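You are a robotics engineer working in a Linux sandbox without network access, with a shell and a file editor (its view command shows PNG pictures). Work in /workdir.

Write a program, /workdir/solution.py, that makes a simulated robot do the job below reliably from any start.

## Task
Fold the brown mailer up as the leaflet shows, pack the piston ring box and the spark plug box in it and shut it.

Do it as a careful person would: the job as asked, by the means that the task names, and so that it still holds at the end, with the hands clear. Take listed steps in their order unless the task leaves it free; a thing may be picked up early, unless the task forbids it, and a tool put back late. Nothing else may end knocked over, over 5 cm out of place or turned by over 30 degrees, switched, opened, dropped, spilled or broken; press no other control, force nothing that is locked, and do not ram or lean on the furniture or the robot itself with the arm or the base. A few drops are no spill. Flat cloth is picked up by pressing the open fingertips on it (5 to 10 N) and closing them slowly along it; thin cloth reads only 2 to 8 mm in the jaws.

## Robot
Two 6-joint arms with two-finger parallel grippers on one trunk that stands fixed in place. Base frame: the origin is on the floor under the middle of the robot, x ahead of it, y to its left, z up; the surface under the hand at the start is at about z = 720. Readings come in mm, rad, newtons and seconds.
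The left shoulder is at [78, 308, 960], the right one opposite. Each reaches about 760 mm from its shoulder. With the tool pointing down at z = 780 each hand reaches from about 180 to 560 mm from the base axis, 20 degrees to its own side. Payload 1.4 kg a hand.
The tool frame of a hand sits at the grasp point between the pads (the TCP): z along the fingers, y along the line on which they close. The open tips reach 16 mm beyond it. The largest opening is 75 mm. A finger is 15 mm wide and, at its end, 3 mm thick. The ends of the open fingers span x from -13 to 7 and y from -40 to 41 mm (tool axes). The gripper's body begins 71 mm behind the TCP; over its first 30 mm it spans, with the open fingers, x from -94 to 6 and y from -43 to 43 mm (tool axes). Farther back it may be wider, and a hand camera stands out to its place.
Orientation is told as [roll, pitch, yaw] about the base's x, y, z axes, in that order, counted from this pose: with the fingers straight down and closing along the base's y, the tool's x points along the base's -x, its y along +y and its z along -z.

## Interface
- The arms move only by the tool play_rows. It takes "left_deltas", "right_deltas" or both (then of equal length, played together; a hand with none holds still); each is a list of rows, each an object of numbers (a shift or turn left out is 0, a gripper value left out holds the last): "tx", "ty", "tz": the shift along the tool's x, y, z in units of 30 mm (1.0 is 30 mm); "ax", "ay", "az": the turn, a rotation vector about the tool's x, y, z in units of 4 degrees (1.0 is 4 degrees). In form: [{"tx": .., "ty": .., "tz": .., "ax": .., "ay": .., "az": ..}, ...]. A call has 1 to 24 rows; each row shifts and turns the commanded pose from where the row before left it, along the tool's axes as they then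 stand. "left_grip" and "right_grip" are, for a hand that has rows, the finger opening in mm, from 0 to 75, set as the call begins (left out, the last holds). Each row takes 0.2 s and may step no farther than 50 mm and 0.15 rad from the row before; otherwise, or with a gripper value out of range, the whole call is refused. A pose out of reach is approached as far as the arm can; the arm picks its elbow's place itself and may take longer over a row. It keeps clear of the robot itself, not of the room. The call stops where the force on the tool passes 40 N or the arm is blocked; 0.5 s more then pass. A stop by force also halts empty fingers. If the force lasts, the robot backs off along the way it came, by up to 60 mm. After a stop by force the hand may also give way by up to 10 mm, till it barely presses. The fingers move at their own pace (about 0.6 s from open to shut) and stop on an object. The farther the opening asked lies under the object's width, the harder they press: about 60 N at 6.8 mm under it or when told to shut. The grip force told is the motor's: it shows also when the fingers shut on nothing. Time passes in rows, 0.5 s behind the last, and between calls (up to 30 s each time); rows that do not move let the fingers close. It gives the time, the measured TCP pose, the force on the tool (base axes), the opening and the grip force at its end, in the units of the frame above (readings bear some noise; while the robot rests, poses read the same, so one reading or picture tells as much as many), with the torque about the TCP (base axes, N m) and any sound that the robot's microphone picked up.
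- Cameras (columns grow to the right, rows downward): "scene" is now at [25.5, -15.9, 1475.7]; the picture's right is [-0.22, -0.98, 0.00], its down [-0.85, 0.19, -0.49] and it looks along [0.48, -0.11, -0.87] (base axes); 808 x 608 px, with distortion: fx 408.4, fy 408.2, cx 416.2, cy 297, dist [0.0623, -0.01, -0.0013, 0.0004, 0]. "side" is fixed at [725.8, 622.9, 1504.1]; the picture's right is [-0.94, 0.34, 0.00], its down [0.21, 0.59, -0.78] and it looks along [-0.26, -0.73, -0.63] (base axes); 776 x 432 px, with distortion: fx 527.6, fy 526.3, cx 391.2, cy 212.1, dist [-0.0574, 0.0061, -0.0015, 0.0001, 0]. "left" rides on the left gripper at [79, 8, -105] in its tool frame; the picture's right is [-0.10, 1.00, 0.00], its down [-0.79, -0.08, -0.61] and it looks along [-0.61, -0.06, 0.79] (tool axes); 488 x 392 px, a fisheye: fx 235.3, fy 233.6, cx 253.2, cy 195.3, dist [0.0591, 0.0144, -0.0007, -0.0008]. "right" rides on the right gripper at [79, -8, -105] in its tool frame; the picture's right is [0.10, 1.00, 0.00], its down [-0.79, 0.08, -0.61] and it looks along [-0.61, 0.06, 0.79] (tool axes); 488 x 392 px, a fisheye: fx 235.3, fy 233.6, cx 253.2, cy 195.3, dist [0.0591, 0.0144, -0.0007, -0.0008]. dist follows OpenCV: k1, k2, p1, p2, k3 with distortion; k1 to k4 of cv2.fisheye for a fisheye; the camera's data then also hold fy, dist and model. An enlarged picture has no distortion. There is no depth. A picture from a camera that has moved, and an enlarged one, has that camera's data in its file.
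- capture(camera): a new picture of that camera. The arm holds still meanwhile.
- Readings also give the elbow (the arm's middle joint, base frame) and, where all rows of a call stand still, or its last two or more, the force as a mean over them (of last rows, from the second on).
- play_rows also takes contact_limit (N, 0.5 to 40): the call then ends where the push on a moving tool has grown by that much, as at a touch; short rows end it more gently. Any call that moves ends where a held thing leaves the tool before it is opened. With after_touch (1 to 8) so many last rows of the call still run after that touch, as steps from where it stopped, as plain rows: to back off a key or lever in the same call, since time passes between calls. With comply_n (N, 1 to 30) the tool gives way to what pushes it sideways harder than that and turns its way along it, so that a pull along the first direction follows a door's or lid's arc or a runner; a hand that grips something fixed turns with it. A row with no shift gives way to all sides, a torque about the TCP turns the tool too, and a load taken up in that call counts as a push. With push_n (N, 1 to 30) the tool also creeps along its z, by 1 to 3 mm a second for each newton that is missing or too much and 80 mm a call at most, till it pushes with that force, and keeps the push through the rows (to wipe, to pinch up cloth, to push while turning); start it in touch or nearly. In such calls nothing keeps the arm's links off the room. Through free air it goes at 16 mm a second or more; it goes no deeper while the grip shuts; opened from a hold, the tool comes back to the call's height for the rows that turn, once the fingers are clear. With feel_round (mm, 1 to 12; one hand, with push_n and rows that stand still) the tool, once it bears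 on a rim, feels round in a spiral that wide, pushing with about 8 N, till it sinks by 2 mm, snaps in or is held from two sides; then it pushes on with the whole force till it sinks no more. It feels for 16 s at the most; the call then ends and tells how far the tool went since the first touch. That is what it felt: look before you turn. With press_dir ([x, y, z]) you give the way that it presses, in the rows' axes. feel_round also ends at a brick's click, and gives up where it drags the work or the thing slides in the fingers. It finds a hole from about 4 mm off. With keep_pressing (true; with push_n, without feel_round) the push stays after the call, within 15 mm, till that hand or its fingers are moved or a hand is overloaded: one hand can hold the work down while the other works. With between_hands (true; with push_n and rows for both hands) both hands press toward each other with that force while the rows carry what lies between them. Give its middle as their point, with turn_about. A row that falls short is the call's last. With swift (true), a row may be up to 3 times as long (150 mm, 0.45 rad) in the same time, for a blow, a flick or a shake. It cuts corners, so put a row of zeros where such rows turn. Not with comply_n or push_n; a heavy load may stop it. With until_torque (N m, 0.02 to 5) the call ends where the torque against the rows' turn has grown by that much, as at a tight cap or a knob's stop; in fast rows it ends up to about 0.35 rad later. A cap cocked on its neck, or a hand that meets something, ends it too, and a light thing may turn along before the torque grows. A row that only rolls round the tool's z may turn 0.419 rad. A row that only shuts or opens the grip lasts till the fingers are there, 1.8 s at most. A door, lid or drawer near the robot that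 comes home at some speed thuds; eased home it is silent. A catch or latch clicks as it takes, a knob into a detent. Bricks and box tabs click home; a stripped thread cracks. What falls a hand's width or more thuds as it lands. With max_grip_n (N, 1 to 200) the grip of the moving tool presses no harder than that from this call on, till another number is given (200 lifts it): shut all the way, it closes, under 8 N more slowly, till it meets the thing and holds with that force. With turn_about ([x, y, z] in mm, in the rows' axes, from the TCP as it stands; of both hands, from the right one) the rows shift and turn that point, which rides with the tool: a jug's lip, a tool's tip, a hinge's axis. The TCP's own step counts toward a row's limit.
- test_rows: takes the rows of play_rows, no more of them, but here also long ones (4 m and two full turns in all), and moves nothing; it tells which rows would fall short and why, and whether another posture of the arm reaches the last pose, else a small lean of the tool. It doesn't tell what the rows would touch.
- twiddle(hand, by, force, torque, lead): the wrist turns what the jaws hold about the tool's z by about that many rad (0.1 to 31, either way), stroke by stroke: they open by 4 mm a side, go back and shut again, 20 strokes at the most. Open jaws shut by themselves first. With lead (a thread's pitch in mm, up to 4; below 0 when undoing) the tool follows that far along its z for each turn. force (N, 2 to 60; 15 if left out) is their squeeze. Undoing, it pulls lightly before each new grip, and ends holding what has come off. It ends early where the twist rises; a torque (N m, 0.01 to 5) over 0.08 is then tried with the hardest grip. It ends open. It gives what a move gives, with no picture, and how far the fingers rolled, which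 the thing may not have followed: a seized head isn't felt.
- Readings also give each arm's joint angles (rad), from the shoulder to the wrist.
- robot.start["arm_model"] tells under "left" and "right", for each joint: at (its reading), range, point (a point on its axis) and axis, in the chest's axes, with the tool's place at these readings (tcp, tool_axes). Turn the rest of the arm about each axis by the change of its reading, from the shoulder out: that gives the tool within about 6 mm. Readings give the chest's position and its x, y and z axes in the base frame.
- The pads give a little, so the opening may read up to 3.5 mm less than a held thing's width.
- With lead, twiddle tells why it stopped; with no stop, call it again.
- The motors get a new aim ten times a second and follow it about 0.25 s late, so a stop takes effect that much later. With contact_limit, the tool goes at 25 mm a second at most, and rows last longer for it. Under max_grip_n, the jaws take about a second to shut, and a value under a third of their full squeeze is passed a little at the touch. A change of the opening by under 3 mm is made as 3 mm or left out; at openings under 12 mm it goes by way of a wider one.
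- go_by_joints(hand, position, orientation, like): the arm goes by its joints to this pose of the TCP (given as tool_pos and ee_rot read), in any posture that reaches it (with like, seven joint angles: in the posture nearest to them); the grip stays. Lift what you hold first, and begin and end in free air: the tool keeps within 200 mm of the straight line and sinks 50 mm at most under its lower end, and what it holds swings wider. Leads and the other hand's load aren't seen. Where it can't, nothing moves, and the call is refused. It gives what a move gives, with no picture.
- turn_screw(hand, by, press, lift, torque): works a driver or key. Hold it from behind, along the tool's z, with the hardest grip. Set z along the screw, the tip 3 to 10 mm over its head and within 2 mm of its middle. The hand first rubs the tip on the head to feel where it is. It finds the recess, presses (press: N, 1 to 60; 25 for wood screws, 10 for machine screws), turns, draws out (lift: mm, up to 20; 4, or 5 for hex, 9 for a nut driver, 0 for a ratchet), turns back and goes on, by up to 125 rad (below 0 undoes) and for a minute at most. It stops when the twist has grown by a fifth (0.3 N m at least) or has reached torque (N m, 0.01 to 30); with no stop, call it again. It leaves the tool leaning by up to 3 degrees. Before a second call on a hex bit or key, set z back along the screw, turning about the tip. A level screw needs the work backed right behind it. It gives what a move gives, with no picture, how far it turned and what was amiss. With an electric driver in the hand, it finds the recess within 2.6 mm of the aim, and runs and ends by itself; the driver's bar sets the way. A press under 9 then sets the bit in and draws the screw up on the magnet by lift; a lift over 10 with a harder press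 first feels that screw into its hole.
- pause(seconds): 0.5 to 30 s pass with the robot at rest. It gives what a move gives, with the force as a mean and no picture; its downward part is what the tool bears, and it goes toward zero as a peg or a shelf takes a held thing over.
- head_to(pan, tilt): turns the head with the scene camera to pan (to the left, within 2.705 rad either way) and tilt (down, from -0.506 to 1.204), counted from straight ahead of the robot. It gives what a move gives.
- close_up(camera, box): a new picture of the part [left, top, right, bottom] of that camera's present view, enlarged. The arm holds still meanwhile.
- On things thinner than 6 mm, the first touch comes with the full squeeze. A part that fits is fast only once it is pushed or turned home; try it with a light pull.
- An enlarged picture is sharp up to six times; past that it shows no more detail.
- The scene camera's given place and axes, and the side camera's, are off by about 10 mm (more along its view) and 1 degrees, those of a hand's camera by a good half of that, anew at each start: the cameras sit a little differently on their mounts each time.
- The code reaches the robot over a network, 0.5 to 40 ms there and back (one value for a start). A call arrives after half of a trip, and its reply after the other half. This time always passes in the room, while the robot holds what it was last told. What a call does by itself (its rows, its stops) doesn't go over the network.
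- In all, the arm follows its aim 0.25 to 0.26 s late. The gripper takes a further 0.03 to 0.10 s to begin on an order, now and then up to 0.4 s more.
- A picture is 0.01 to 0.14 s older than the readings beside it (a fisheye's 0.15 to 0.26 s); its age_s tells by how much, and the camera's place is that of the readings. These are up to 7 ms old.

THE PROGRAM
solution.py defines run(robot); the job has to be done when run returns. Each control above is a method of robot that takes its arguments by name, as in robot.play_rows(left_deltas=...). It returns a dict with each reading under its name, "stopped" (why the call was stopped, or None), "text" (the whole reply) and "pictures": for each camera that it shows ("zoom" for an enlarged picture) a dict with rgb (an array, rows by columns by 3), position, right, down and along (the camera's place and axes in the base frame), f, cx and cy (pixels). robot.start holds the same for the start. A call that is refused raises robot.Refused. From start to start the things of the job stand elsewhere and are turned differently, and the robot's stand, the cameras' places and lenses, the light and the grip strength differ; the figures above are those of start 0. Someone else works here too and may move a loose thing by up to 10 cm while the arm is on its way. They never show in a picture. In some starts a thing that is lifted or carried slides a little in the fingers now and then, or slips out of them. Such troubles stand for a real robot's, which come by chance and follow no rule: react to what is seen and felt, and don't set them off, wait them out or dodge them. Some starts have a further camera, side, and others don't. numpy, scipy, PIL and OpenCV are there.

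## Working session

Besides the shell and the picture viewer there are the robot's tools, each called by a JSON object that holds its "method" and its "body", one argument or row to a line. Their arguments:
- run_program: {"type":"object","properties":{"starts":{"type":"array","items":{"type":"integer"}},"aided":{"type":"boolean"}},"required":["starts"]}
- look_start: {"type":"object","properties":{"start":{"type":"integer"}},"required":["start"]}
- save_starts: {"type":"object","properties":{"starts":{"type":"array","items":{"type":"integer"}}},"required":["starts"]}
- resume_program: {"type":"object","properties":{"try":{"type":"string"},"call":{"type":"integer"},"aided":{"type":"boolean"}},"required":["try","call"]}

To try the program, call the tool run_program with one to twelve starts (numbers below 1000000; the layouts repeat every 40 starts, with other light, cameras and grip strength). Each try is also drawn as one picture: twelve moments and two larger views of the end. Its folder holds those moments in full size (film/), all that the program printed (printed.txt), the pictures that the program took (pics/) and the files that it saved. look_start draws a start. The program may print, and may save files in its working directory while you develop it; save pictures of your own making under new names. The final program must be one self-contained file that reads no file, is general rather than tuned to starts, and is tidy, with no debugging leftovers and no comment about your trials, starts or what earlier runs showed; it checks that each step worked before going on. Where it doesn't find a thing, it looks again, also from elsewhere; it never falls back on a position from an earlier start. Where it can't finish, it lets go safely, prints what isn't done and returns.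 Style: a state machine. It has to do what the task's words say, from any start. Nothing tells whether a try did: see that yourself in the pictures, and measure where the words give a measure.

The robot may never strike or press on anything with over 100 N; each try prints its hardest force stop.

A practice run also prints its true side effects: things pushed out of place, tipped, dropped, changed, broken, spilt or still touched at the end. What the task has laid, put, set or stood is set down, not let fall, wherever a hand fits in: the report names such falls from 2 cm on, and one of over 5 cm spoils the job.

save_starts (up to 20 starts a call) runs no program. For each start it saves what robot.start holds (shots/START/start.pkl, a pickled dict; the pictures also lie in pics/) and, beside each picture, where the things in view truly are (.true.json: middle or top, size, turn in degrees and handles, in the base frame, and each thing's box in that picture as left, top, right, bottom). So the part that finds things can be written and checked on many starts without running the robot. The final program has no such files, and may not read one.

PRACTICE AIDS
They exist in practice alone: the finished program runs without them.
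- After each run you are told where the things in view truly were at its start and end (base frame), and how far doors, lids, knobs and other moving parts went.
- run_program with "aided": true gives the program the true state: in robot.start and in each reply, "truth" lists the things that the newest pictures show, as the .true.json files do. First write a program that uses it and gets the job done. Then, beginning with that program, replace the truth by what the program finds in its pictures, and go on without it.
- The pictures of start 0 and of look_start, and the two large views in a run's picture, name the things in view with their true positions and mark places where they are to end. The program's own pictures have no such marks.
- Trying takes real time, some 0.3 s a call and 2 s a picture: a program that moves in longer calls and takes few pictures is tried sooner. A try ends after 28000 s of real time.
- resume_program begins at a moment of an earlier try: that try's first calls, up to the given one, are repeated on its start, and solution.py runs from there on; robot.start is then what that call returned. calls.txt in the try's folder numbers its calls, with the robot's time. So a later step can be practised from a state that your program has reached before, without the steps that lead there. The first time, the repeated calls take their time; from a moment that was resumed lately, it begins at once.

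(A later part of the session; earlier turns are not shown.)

View /workdir/view/a.png

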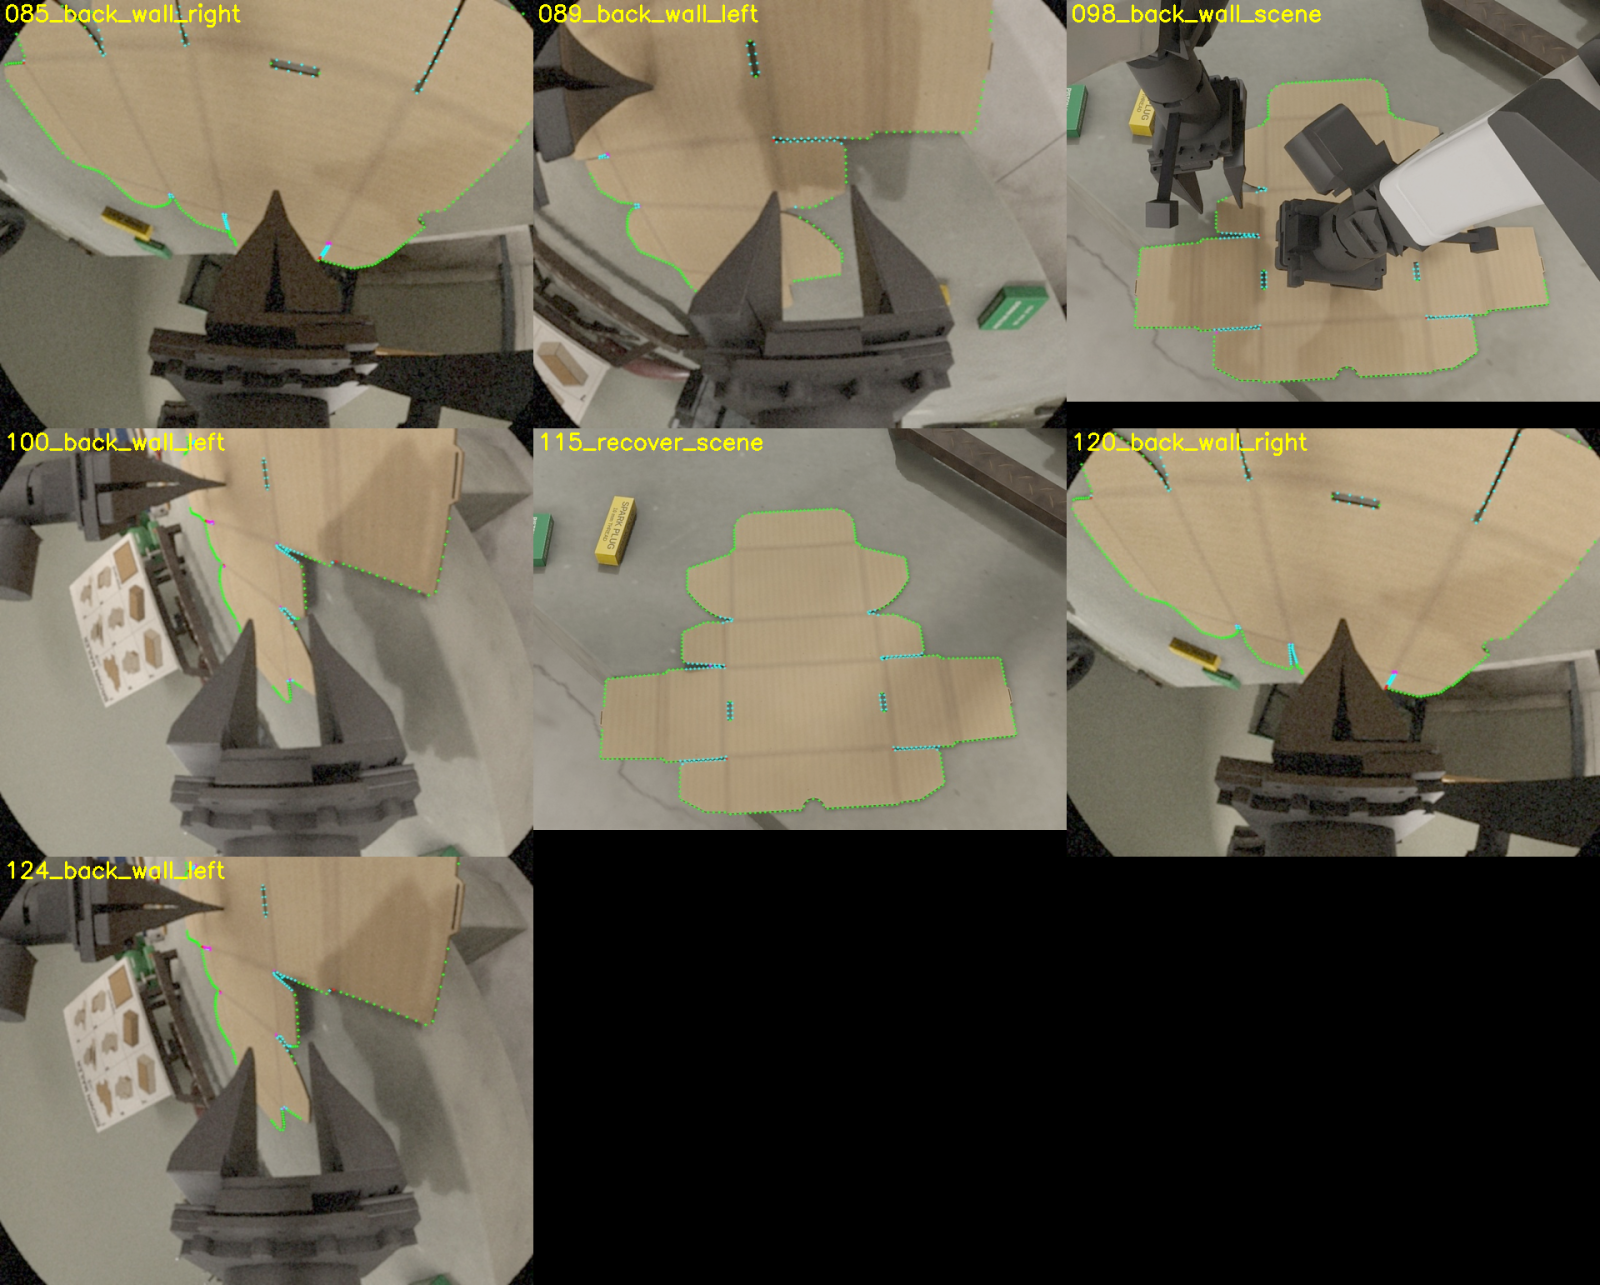

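```bash
cd /workdir; for s in 2 6 12 14 20; do echo "== $s"; grep -E "^\[[0-9]+\] l n[0-9]+ goal \[-1?[0-9.]+ " runs/077_start$s/log.txt | grep -E " g [0-4]\.[0-9] " | grep -vE " g 0\.[0-9] " | cut -c1-150 | head -12; grep -E "STOP|Setback" runs/077_start$s/trace.txt | cut -c1-150; done
```

```text
== 2
[120] l n2 goal [-104.2   79.    15.6] ff [0. 0. 0.] miss [0.1 3.8 1.4] rot [0.5 0.3 0.1] F [-0.8  1.6 -0.8] g 3.1 7.8 | lead [ 0.4 -0.8  0.6  0.6  0.
[121] l n16 goal [-104.2   36.3   29.9] ff [0. 0. 0.] miss [4.1 1.4 6.5] rot [ 1.8  0.  -2.2] F [-0.2  4.7 -5.7] g 4.3 16.3 | lead [ 0.4 -0.8  0.6 -0.
[123] l n8 goal [-104.2   60.1   31.7] ff [0. 0. 0.] miss [4.5 7.4 3.2] rot [ 1.3 -1.3 -0.1] F [-1.5 -2.7  0.5] g 2.7 7.7 | lead [-0.4  0.8 -0.6  0.6 
[183] l n2 goal [-104.2  -79.    15.6] ff [0. 0. 0.] miss [ 2.   3.7 -1. ] rot [ 0.4 -0.1  0.2] F [0.3 0.4 0.6] g 3.1 7.6 | lead [ 0.4 -0.8  0.6  0.6 
[184] l n16 goal [-104.2  -36.3   29.9] ff [0. 0. 0.] miss [ 1.3  3.7 -3.2] rot [-1.6  1.3  1.9] F [-1.3 -4.1  2.1] g 4.3 20.8 | lead [ 0.4  0.8 -0.6 
[186] l n8 goal [-104.2  -60.1   31.7] ff [0. 0. 0.] miss [ 1.   0.8 -3.5] rot [ 0.6  0.2 -0.2] F [ 0.6  0.4 -1. ] g 2.7 5.9 | lead [-0.4 -0.8  0.6 -0
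[267] l n6 goal [-48.  -51.8  31. ] ff [0. 0. 0.] miss [-3.  -3.5 -2.6] rot [-0.6  0.6  0. ] F [ 0.  -0.3  0.3] g 2.7 35.9 | lead [ 0.5 -0.7 -0.9 -0.9
[268] l n4 goal [-45.  -48.3  33.6] ff [  0.   0. -12.] miss [ 0.2 -1.5 -1.5] rot [-0.6 -0.2  0.1] F [ 1.8 -1.   8.1] g 2.7 35.4 | lead [ 0.3 -0.8 -0.
[280] l n8 goal [-55.  -55.9  40.9] ff [0. 0. 0.] miss [ 2.3 -0.8 -2.4] rot [-0.4 -0.5  0.1] F [1.3 0.9 0.6] g 2.7 35.5 | lead [-0.4 -0.8  0.6 -0.6 -0
[282] l n3 goal [-47.1 -55.9  33.6] ff [0. 0. 0.] miss [ 1.1 -1.  -2.8] rot [-0.4  0.5  0.3] F [-1.5 -2.   1. ] g 2.7 35.2 | lead [ 0.4  0.8 -0.6  0.6
[283] l n4 goal [-47.1 -55.9  33.6] ff [  0.   0. -12.] miss [ 0.2 -3.1 -4.6] rot [-0.5  0.3  0.2] F [-0.5  0.2 13.3] g 2.7 35.2 | lead [ 0.4  0.8 -0.
[305] l n4 goal [-44.  -54.2  33.6] ff [0. 0. 0.] miss [ 0.7 -0.6 -3. ] rot [-0.2  0.1  0. ] F [0.1 0.9 1. ] g 2.7 35.8 | lead [ 0.4  0.8 -0.6  0.6  0
Setback in pack: the piston ring box is not where it was
Setback in pack: the piston ring box is not where it was
== 6
[116] l n2 goal [-104.2   79.    15.6] ff [0. 0. 0.] miss [0.1 0.5 1.4] rot [-0.1  0.2  0.1] F [-0.5  1.9  1.4] g 2.9 5.7 | lead [ 0.4 -0.8  0.6 -0.6 
[117] l n16 goal [-104.2   36.3   29.9] ff [0. 0. 0.] miss [ 5.1 -1.   2.6] rot [ 1.3  0.4 -2.4] F [-0.5  2.5 -2.3] g 3.5 12.7 | lead [ 0.4 -0.8  0.6 
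[119] l n8 goal [-104.2   60.1   31.7] ff [0. 0. 0.] miss [4.1 4.  1.1] rot [ 0.8 -0.8 -0.2] F [-0.5 -3.3  1. ] g 2.9 8.9 | lead [-0.4  0.8 -0.6  0.6 
[176] l n2 goal [-104.2  -79.    15.6] ff [0. 0. 0.] miss [0.1 2.6 0. ] rot [0.2 0.3 0.3] F [-1.2 -0.4  0.5] g 3.5 7.9 | lead [ 0.4 -0.8  0.6  0.6  0.
[179] l n8 goal [-104.2  -60.1   31.7] ff [0. 0. 0.] miss [-0.4 -0.8 -2.7] rot [ 0.4  0.8 -0.3] F [0.1 1.3 0.5] g 2.9 6.7 | lead [-0.4 -0.8  0.6 -0.6 
Setback in right_side: the mailer is not to be seen
Setback in right_side: the mailer is not to be seen
== 12
[119] l n2 goal [-104.2   79.    15.6] ff [0. 0. 0.] miss [0.8 2.4 1.2] rot [ 0.4  0.5 -0.1] F [-1.   2.6  0.8] g 3.1 6.5 | lead [ 0.4 -0.8  0.6  0.3 
[120] l n16 goal [-104.2   36.3   29.9] ff [0. 0. 0.] miss [-0.1 -5.8 -1.7] rot [ 1.4  3.1 -3.1] F [-1.2  5.1 -5. ] g 2.4 59.5 | lead [ 0.4 -0.8  0.6 
[122] l n8 goal [-104.2   60.1   31.7] ff [0. 0. 0.] miss [ 3.2 11.4  2.8] rot [-13.6  -7.2   4.2] F [ 0.2 -0.5  0.9] g 2.1 60.5 | lead [-0.4  0.8 -0.
[197] l n2 goal [-104.2  -79.    15.6] ff [0. 0. 0.] miss [0.3 2.8 0.1] rot [ 1.   0.2 -0.1] F [-0.2  0.6  0.4] g 3.4 8.2 | lead [ 0.4 -0.8  0.6  0.6 
[198] l n16 goal [-104.2  -36.3   29.9] ff [0. 0. 0.] miss [ 0.2 37.7 -0.1] rot [-50.   23.   14.9] F [-0.5  0.6  0.9] g 2.2 53.0 | lead [ 0.4  0.8 -0
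[222] l n2 goal [-104.2  -79.    15.6] ff [0. 0. 0.] miss [ 0.1  5.6 -1.5] rot [ 1.6  0.3 -0.3] F [ 0.5 -0.4 -0.7] g 2.1 59.7 | lead [ 0.4 -0.8  0.6  
   [122] STOP stopped in row 6 (left hand): the held thing left the tool; the commanded pose is now the measured one
Setback in back_wall: stopped in row 6 (left hand): the held thing left the tool; the commanded pose is now the measured one
   [198] STOP stopped in row 7 (right hand): the force on the tool passed its limit at 40 N (the readings are from after the stop); the commanded pose
Setback in front_wall: stopped in row 7 (right hand): the force on the tool passed its limit at 40 N (the readings are from after the stop); the comma
   [222] STOP stopped in row 2 (left hand): the held thing left the tool; the commanded pose is now the measured one
Setback in front_wall: stopped in row 2 (left hand): the held thing left the tool; the commanded pose is now the measured one
== 14
[113] l n2 goal [-104.2   79.    15.6] ff [0. 0. 0.] miss [-0.5  2.4  0.9] rot [ 0.6  0.3 -0. ] F [-0.7  1.5 -0.3] g 3.0 6.8 | lead [ 0.4 -0.8  0.6  0
[114] l n16 goal [-104.2   36.3   29.9] ff [0. 0. 0.] miss [3.8 1.7 5.3] rot [ 1.6 -0.3 -1.9] F [ 1.1  4.2 -5.1] g 3.7 12.2 | lead [ 0.4 -0.8  0.6 -0.
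[116] l n8 goal [-104.2   60.1   31.7] ff [0. 0. 0.] miss [3.5 5.8 2.4] rot [ 1.2 -0.8 -0.3] F [-0.3 -2.9  0.3] g 3.0 7.9 | lead [-0.4  0.8 -0.6  0.6 
[185] l n2 goal [-104.2  -79.    15.6] ff [0. 0. 0.] miss [-0.4  3.8 -1.5] rot [ 0.7 -0.1 -0.1] F [-1.9  0.6  1.2] g 3.0 5.1 | lead [ 0.4 -0.8  0.6  0
[186] l n16 goal [-104.2  -36.3   29.9] ff [0. 0. 0.] miss [ 0.5  2.5 -4. ] rot [-0.7  1.   1.1] F [-1.4 -4.7  3.4] g 4.4 15.2 | lead [ 0.4  0.8 -0.6 
[188] l n8 goal [-104.2  -60.1   31.7] ff [0. 0. 0.] miss [ 0.1 -0.3 -3.6] rot [ 0.4  0.4 -0.5] F [-0.2  1.6 -0.2] g 3.0 6.8 | lead [-0.4 -0.8  0.6 -0
[234] l n6 goal [-48.  -51.8  31. ] ff [0. 0. 0.] miss [ 1.1 -4.5 -2.9] rot [-0.7 -0.  -0.4] F [ 0.6  0.4 -0.3] g 2.6 51.9 | lead [-0.4 -1.3 -0.5 -0.5
[235] l n4 goal [-49.1 -47.3  33.9] ff [  0.   0. -12.] miss [-0.7 -2.1 -1.5] rot [-0.5 -0.1  0.1] F [ 0.6  0.7 11.1] g 2.6 52.1 | lead [-0.4 -0.8 -0.
[310] l n6 goal [-48.  -51.8  31. ] ff [0. 0. 0.] miss [ -6.3 -10.5  -9.1] rot [-2.2  1.6 -0.2] F [-0.1  0.2  0.8] g 2.6 52.2 | lead [-0.4 -1.1 -0.5  
[311] l n4 goal [-41.7 -41.3  40.1] ff [  0.   0. -12.] miss [-0.3 -1.3 -1.9] rot [-0.2  0.1 -0. ] F [ 1.9 -0.  11.4] g 2.6 52.1 | lead [-0.4 -0.8 -0.
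[323] l n8 goal [-63.4 -59.4  45.8] ff [0. 0. 0.] miss [-0.7 -2.5 -1.6] rot [-0.1  0.1  0.1] F [ 1.2 -0.3  0. ] g 2.6 52.5 | lead [-0.4 -0.8  0.6 -0.6
[325] l n3 goal [-54.4 -59.4  40.1] ff [0. 0. 0.] miss [-0.2 -3.3 -2.8] rot [-0.3  0.4 -0.1] F [-3.6 -2.3  2.8] g 2.6 52.5 | lead [ 0.4  0.8 -0.6  0.6
Setback in left_ears: the mailer has wandered off
Setback in tuck_flap: the mailer has moved
Setback in tuck_flap: the mailer has moved
== 20
[208] l n2 goal [-104.2  -79.    15.6] ff [0. 0. 0.] miss [0.5 1.7 0.7] rot [0.3 0.4 0.2] F [ 0.2 -0.4  0.1] g 2.1 50.9 | lead [ 0.4 -0.8 -0.6  0.6  0
[229] l n2 goal [-104.2  -79.    15.6] ff [0. 0. 0.] miss [-0.4  1.7  0.6] rot [ 1.   0.3 -0.4] F [-0.3  0.3 -0.5] g 2.1 50.8 | lead [ 0.4 -0.8 -0.6  
   [127] STOP stopped in row 3 (right hand): the held thing left the tool; the commanded pose is now the measured one
Setback in back_wall: stopped in row 3 (right hand): the held thing left the tool; the commanded pose is now the measured one
   [208] STOP stopped in row 2 (left hand): the held thing left the tool; the commanded pose is now the measured one
Setback in front_wall: stopped in row 2 (left hand): the held thing left the tool; the commanded pose is now the measured one
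   [229] STOP stopped in row 2 (left hand): the held thing left the tool; the commanded pose is now the measured one
Setback in front_wall: stopped in row 2 (left hand): the held thing left the tool; the commanded pose is now the measured one
```

```bash
cd /workdir; cat runs/077_start12/trace.txt | cut -c1-200; echo; cat runs/077_start20/trace.txt | cut -c1-200 | sed -n 14,70p
```

```text
== [0] find 16:30:12 t=0 cpu=1
[5] LOOK 0.93 box 473,-201,0 -84 t0 | 
[6] LOOK 0.96 box 473,-201,0 -84 t0 | 
[8] sight l 0.84 corr [ 4.3 17.7 14.2]
[13] sight r 0.90 corr [-9.4 19.3 11.7]
edge 0.0 352 target [410.  10. 720.] [(array([468., 185., 728.]), 22), (array([624.,  61., 730.]), 11)]
== [20] park 16:30:53 t=28 cpu=8
   [22] parcel from hand 1.26 [-0.8  2.7  0. ] 0.0
   [25] gripped l goal [-383.2   36.2    6.1] miss [-1.1 -1.   0.1] F [-0.2  0.5  1.1] gap 54.0 14.0
   [36] parcel from hand 1.35 [-1.7  1.8  0. ] 0.0
   [45] gripped l goal [-241.3  182.7    8.7] miss [-0.   0.2 -0.3] F [ 0.3 -0.4  0.6] gap 23.4 12.6
== [54] drag 16:32:08 t=83 cpu=13
[67] LOOK 0.93 box 449,-41,1 -99 t0 | 
[68] LOOK 0.97 box 449,-41,1 -99 t0 | 
[81] LOOK 0.93 box 417,-7,1 -93 t0 | 
[82] LOOK 0.97 box 417,-7,1 -93 t0 | 
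== [82] back_wall 16:33:43 t=140 cpu=23
   [89] pin r goal [0.  5.  2.8] miss [ 0.6  1.8 -2.5] F [ 0.6 -1.4 23.2] gap 0.0 46.0
[100] LOOK 0.95 box 417,-7,0 -93 t0 | lbe=8
[111] LOOK 0.95 box 417,-7,0 -93 t0 | lbe=26
   [122] STOP stopped in row 6 (left hand): the held thing left the tool; the commanded pose is now the measured one
Setback in back_wall: stopped in row 6 (left hand): the held thing left the tool; the commanded pose is now the measured one
== [122] recover 16:35:27 t=203 cpu=27
[131] LOOK 0.59 box 415,-6,0 -94 t0 | lbe=26
[131] LOOK 0.94 box 415,-6,0 -94 t0 | lbe=26
== [133] park 16:35:52 t=219 cpu=32
== [133] drag 16:35:52 t=219 cpu=32
[146] LOOK 0.91 box 412,3,1 -91 t0 | lbe=26
[147] LOOK 0.93 box 412,3,1 -91 t0 | lbe=26
== [147] back_wall 16:36:31 t=251 cpu=37
   [155] pin r goal [190.    0.    2.8] miss [-1.8  0.6 -1.3] F [ 0.3 -2.2 21.8] gap 65.9 0.1
   [160] pushed l goal [-45.   17.9  36.5] miss [-0.6  7.9 -9.9] F [-1.2  2.7  8.5] gap 0.0 45.5
[161] peek pushed box 412,3,0 -91 t0 | B=141 lid=10 lbe=-7 rbe=-7
[164] LOOK 0.89 box 412,3,1 -91 t0 | B=88[86] lid=4 lbe=-3 rbe=-12
   [169] pushed l goal [-20.  119.9 168.8] miss [0.7 1.6 1.6] F [-1.3 -2.4 -0.1] gap 0.0 45.4
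[170] peek pushed box 412,3,1 -91 t0 | B=65 lbe=-3 rbe=-12
[172] LOOK 0.93 box 412,3,1 -91 t0 | B=66 lbe=-3 rbe=-12
== [172] front_wall 16:38:02 t=314 cpu=43
   [178] pin r goal [-0.  -5.   2.8] miss [-0.2  1.1 -0.6] F [ 1.7 -1.4 23.6] gap 0.0 46.2
[189] LOOK 0.91 box 412,3,0 -91 t0 | B=66 lfe=21 lbe=-3 rbe=-12
   [198] STOP stopped in row 7 (right hand): the force on the tool passed its limit at 40 N (the readings are from after the stop); the commanded pose is now the measured one
Setback in front_wall: stopped in row 7 (right hand): the force on the tool passed its limit at 40 N (the readings are from after the stop); the commanded pose is now the measured one
== [198] recover 16:38:52 t=353 cpu=45
[207] LOOK 0.94 box 408,1,0 -92 t0 | lfe=22 lbe=-3 rbe=-12
== [209] park 16:39:09 t=369 cpu=47
== [209] drag 16:39:09 t=369 cpu=47
== [209] front_wall 16:39:09 t=369 cpu=47
   [214] pin r goal [-0.  -5.   2.8] miss [ 2.5  1.5 -2. ] F [ 2.6 -1.7 23.1] gap 0.0 46.2
   [222] STOP stopped in row 2 (left hand): the held thing left the tool; the commanded pose is now the measured one
Setback in front_wall: stopped in row 2 (left hand): the held thing left the tool; the commanded pose is now the measured one
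Not done: front wall, left ears, right ears, right side, left side, pack, tuck flap, first wing, second wing, shut

   [58] gripped l goal [-267.    93.3    7.7] miss [0.4 1.1 1.3] F [-0.3  0.3  1.1] gap 23.3 11.7
== [67] drag 16:32:39 t=112 cpu=16
[82] LOOK 0.93 box 410,-94,1 -93 t0 | 
[83] LOOK 0.97 box 410,-94,1 -93 t0 | 
[100] LOOK 0.93 box 417,-86,1 -91 t0 | 
[101] LOOK 0.97 box 417,-86,1 -91 t0 | 
== [101] back_wall 16:34:23 t=175 cpu=26
   [107] pin l goal [-0.   5.   2.8] miss [-2.1  5.9 -0.7] F [-0.3 -1.4 21. ] gap 0.0 35.5
[118] LOOK 0.95 box 417,-86,0 -91 t0 | rbe=12
   [127] STOP stopped in row 3 (right hand): the held thing left the tool; the commanded pose is now the measured one
Setback in back_wall: stopped in row 3 (right hand): the held thing left the tool; the commanded pose is now the measured one
== [127] recover 16:35:23 t=215 cpu=28
[136] LOOK 0.97 box 414,-86,1 -92 t0 | rbe=14
== [138] park 16:35:43 t=232 cpu=30
== [138] drag 16:35:43 t=232 cpu=30
== [138] back_wall 16:35:44 t=232 cpu=30
   [143] pin l goal [0.  5.  2.8] miss [-2.9  2.1 -1.5] F [-0.9 -0.1 20.1] gap 0.0 39.3
[154] LOOK 0.95 box 414,-86,0 -92 t0 | B=44[42] rbe=17
   [160] pin r goal [190.    0.    2.8] miss [-1.5  0.3 -2.5] F [ 1.4 -3.3 22.5] gap 65.3 0.1
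   [166] pushed l goal [-45.   17.9  36.5] miss [-3.   1.5 -5.8] F [-1.8  1.5  7.2] gap 0.0 39.0
[167] peek pushed box 414,-86,1 -91 t0 | B=138 lbe=-3
[170] LOOK 0.93 box 413,-86,1 -91 t0 | B=85 lbe=-5
   [175] pushed l goal [-45.   17.9  36.5] miss [ 0.2 11.8 -6. ] F [-2.7  2.1  8.6] gap 0.0 39.1
[176] peek pushed box 413,-86,0 -91 t0 | B=142 lid=6 lbe=-11 rbe=-10
[179] LOOK 0.90 box 413,-86,1 -91 t0 | B=89 lbe=-14 rbe=-11[-3]
   [184] pushed l goal [-20.  128.4 165.2] miss [2.2 3.2 0.5] F [-3.  -3.4 -0.3] gap 0.0 39.2
[185] peek pushed box 413,-86,1 -91 t0 | B=65 lbe=-14 rbe=-11
[187] LOOK 0.94 box 413,-86,1 -91 t0 | B=67 lbe=-14 rbe=-11
== [187] front_wall 16:38:55 t=355 cpu=39
   [193] pin r goal [ 0.  -5.   2.8] miss [-1.4  1.2 -0.6] F [-0.  -1.5 24.4] gap 0.0 39.0
[203] LOOK 0.92 box 413,-86,0 -91 t0 | B=67 lfe=18 lbe=-14 rbe=-11
   [208] STOP stopped in row 2 (left hand): the held thing left the tool; the commanded pose is now the measured one
Setback in front_wall: stopped in row 2 (left hand): the held thing left the tool; the commanded pose is now the measured one
== [208] recover 16:39:38 t=389 cpu=41
[217] LOOK 0.95 box 412,-86,0 -91 t0 | rbe=-11
== [219] park 16:39:53 t=404 cpu=43
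== [219] drag 16:39:53 t=404 cpu=43
== [219] front_wall 16:39:53 t=404 cpu=43
   [224] pin r goal [ 0.  -5.   2.8] miss [-2.2  1.1 -0.6] F [ 1.2 -0.6 24.3] gap 0.0 39.1
   [229] STOP stopped in row 2 (left hand): the held thing left the tool; the commanded pose is now the measured one
Setback in front_wall: stopped in row 2 (left hand): the held thing left the tool; the commanded pose is now the measured one
Not done: front wall, left ears, right ears, right side, left side, pack, tuck flap, first wing, second wing, shut
```

```bash
cd /workdir; head -c 600 runs/077_start12/calls.txt; echo; grep -nE "^ *(11[7-9]|12[0-3]|19[6-9]|22[0-3])\b" runs/077_start12/calls.txt | cut -c1-400; cat runs/077_start12/printed.txt | head -30; grep -E "^\[(11[6-9]|12[0-4]|19[4-9]|22[0-2])\]" runs/077_start12/log.txt | cut -c1-150
```

```text
1 1.1 s go_by_joints
2 2.1 s go_by_joints
3 3.2 s head_to
4 3.2 s capture
5 3.3 s close_up
6 6.4 s close_up
7 11.2 s play_rows
8 11.6 s capture
9 14.3 s play_rows
10 14.7 s capture
11 18.4 s play_rows
12 21.0 s play_rows
13 21.4 s capture
14 24.5 s play_rows
15 25.0 s capture
16 28.0 s play_rows
17 28.1 s close_up
18 28.7 s close_up
19 29.0 s close_up
20 29.4 s close_up
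21 34.4 s play_rows
22 34.8 s capture
23 36.0 s play_rows
24 36.9 s play_rows
25 40.0 s play_rows
26 41.2 s play_rows
27 43.5 s play_rows
28 44.7 s play_rows
29 45.6 s play_rows
30 46.8 s play_rows
31 48.1 s play_rows
32 50.9 s
117:117 189.1 s play_rows
118:118 190.8 s play_rows
119:119 191.9 s play_rows
120:120 195.7 s play_rows
121:121 201.2 s pause
122:122 203.3 s play_rows
123:123 204.4 s play_rows
196:196 350.1 s play_rows
197:197 351.2 s play_rows
198:198 353.1 s play_rows
199:199 354.2 s play_rows
220:220 387.9 s play_rows
221:221 389.4 s play_rows
222:222 391.2 s play_rows
223:223 392.7 s play_rows
[122] Setback in back_wall: stopped in row 6 (left hand): the held thing left the tool; the commanded pose is now the measured one
[198] Setback in front_wall: stopped in row 7 (right hand): the force on the tool passed its limit at 40 N (the readings are from after the stop); the commanded pose is now the measured one
[222] Setback in front_wall: stopped in row 2 (left hand): the held thing left the tool; the commanded pose is now the measured one
Not done: front wall, left ears, right ears, right side, left side, pack, tuck flap, first wing, second wing, shut
END 230 front_wall 16:39:43 cpu=48
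[116] l n1 goal [-136.    79.     4.5] ff [0. 0. 0.] miss [-0.2 -0.7  1.7] rot [-0.1  0.  -0.2] F [-1.3  2.4 -1.3] g 30.0 0.1 | lead [ 0.4 -0.7 -0.5 -
[117] l n1 goal [-136.    79.     4.5] ff [0. 0. 0.] miss [ 1.   1.  -0.8] rot [-0.4 -0.4  0.6] F [-0.3  0.7 -1.5] g 30.0 0.0 | lead [ 0.4 -1.3 -0.5  
[118] l n6 goal [-104.2   79.    15.6] ff [0. 0. 0.] miss [0.9 1.  0.9] rot [0.1 0.2 0. ] F [-2.   4.5 -1.3] g 30.0 0.2 | lead [ 0.4 -0.8  0.6  0.3  0
[119] l n2 goal [-104.2   79.    15.6] ff [0. 0. 0.] miss [0.8 2.4 1.2] rot [ 0.4  0.5 -0.1] F [-1.   2.6  0.8] g 3.1 6.5 | lead [ 0.4 -0.8  0.6  0.3 
[120] l n16 goal [-104.2   36.3   29.9] ff [0. 0. 0.] miss [-0.1 -5.8 -1.7] rot [ 1.4  3.1 -3.1] F [-1.2  5.1 -5. ] g 2.4 59.5 | lead [ 0.4 -0.8  0.6 
[122] l n8 goal [-104.2   60.1   31.7] ff [0. 0. 0.] miss [ 3.2 11.4  2.8] rot [-13.6  -7.2   4.2] F [ 0.2 -0.5  0.9] g 2.1 60.5 | lead [-0.4  0.8 -0.
[123] l n2 goal [-108.3   48.8   28.3] ff [0. 0. 0.] miss [-0.4  0.3  0. ] rot [ 0.2 -0.  -0.2] F [ 0.  -0.2 -0.6] g 22.1 0.7 | lead [0. 0. 0. 0. 0. 0
[124] l n9 goal [-161.6   33.1   78.7] ff [0. 0. 0.] miss [1.3 1.1 1.8] rot [ 0.7 -0.1 -0.4] F [0. 2. 0.] g 22.1 0.0 | lead [-0.4 -0.8  0.6  0.6 -0.4 
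[194] l n1 goal [-136.   -79.     4.5] ff [0. 0. 0.] miss [ 0.8 -3.5 -0.7] rot [-0.7  0.1 -0.1] F [-0.5  0.6 -1.3] g 30.0 0.1 | lead [-0.3 -0.7 -0.5 -
[195] l n1 goal [-136.   -79.     4.5] ff [0. 0. 0.] miss [0.9 2.7 0.1] rot [ 0.1 -0.   0. ] F [-0.4  0.9 -1.1] g 30.0 0.0 | lead [-0.5 -1.   0.5 -0.7
[196] l n6 goal [-104.2  -79.    15.6] ff [0. 0. 0.] miss [0.7 2.6 0.3] rot [0.8 0.2 0.1] F [ 0.5 -0.5 -0.9] g 30.0 0.1 | lead [ 0.4 -0.8  0.6  0.6  0
[197] l n2 goal [-104.2  -79.    15.6] ff [0. 0. 0.] miss [0.3 2.8 0.1] rot [ 1.   0.2 -0.1] F [-0.2  0.6  0.4] g 3.4 8.2 | lead [ 0.4 -0.8  0.6  0.6 
[198] l n16 goal [-104.2  -36.3   29.9] ff [0. 0. 0.] miss [ 0.2 37.7 -0.1] rot [-50.   23.   14.9] F [-0.5  0.6  0.9] g 2.2 53.0 | lead [ 0.4  0.8 -0
[199] l n2 goal [-103.4  -74.4   29.4] ff [0. 0. 0.] miss [0.7 0.9 0.7] rot [ 0.5 -0.6 -0.1] F [ 0.  -0.4 -0.1] g 22.2 0.2 | lead [0. 0. 0. 0. 0. 0.] 
[220] l n1 goal [-136.   -79.     4.5] ff [0. 0. 0.] miss [ 2.  -0.8 -1. ] rot [ 0.3  0.2 -0.2] F [ 1.   0.5 -1.1] g 30.2 0.1 | lead [-0.3 -0.9 -0.7  
[221] l n5 goal [-104.2  -79.    15.6] ff [0. 0. 0.] miss [ 0.8  2.3 -0.9] rot [ 0.5  0.4 -0.3] F [ 0.2  0.3 -0.5] g 30.2 0.0 | lead [ 0.4 -0.8  0.6  
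[222] l n2 goal [-104.2  -79.    15.6] ff [0. 0. 0.] miss [ 0.1  5.6 -1.5] rot [ 1.6  0.3 -0.3] F [ 0.5 -0.4 -0.7] g 2.1 59.7 | lead [ 0.4 -0.8  0.6  
```

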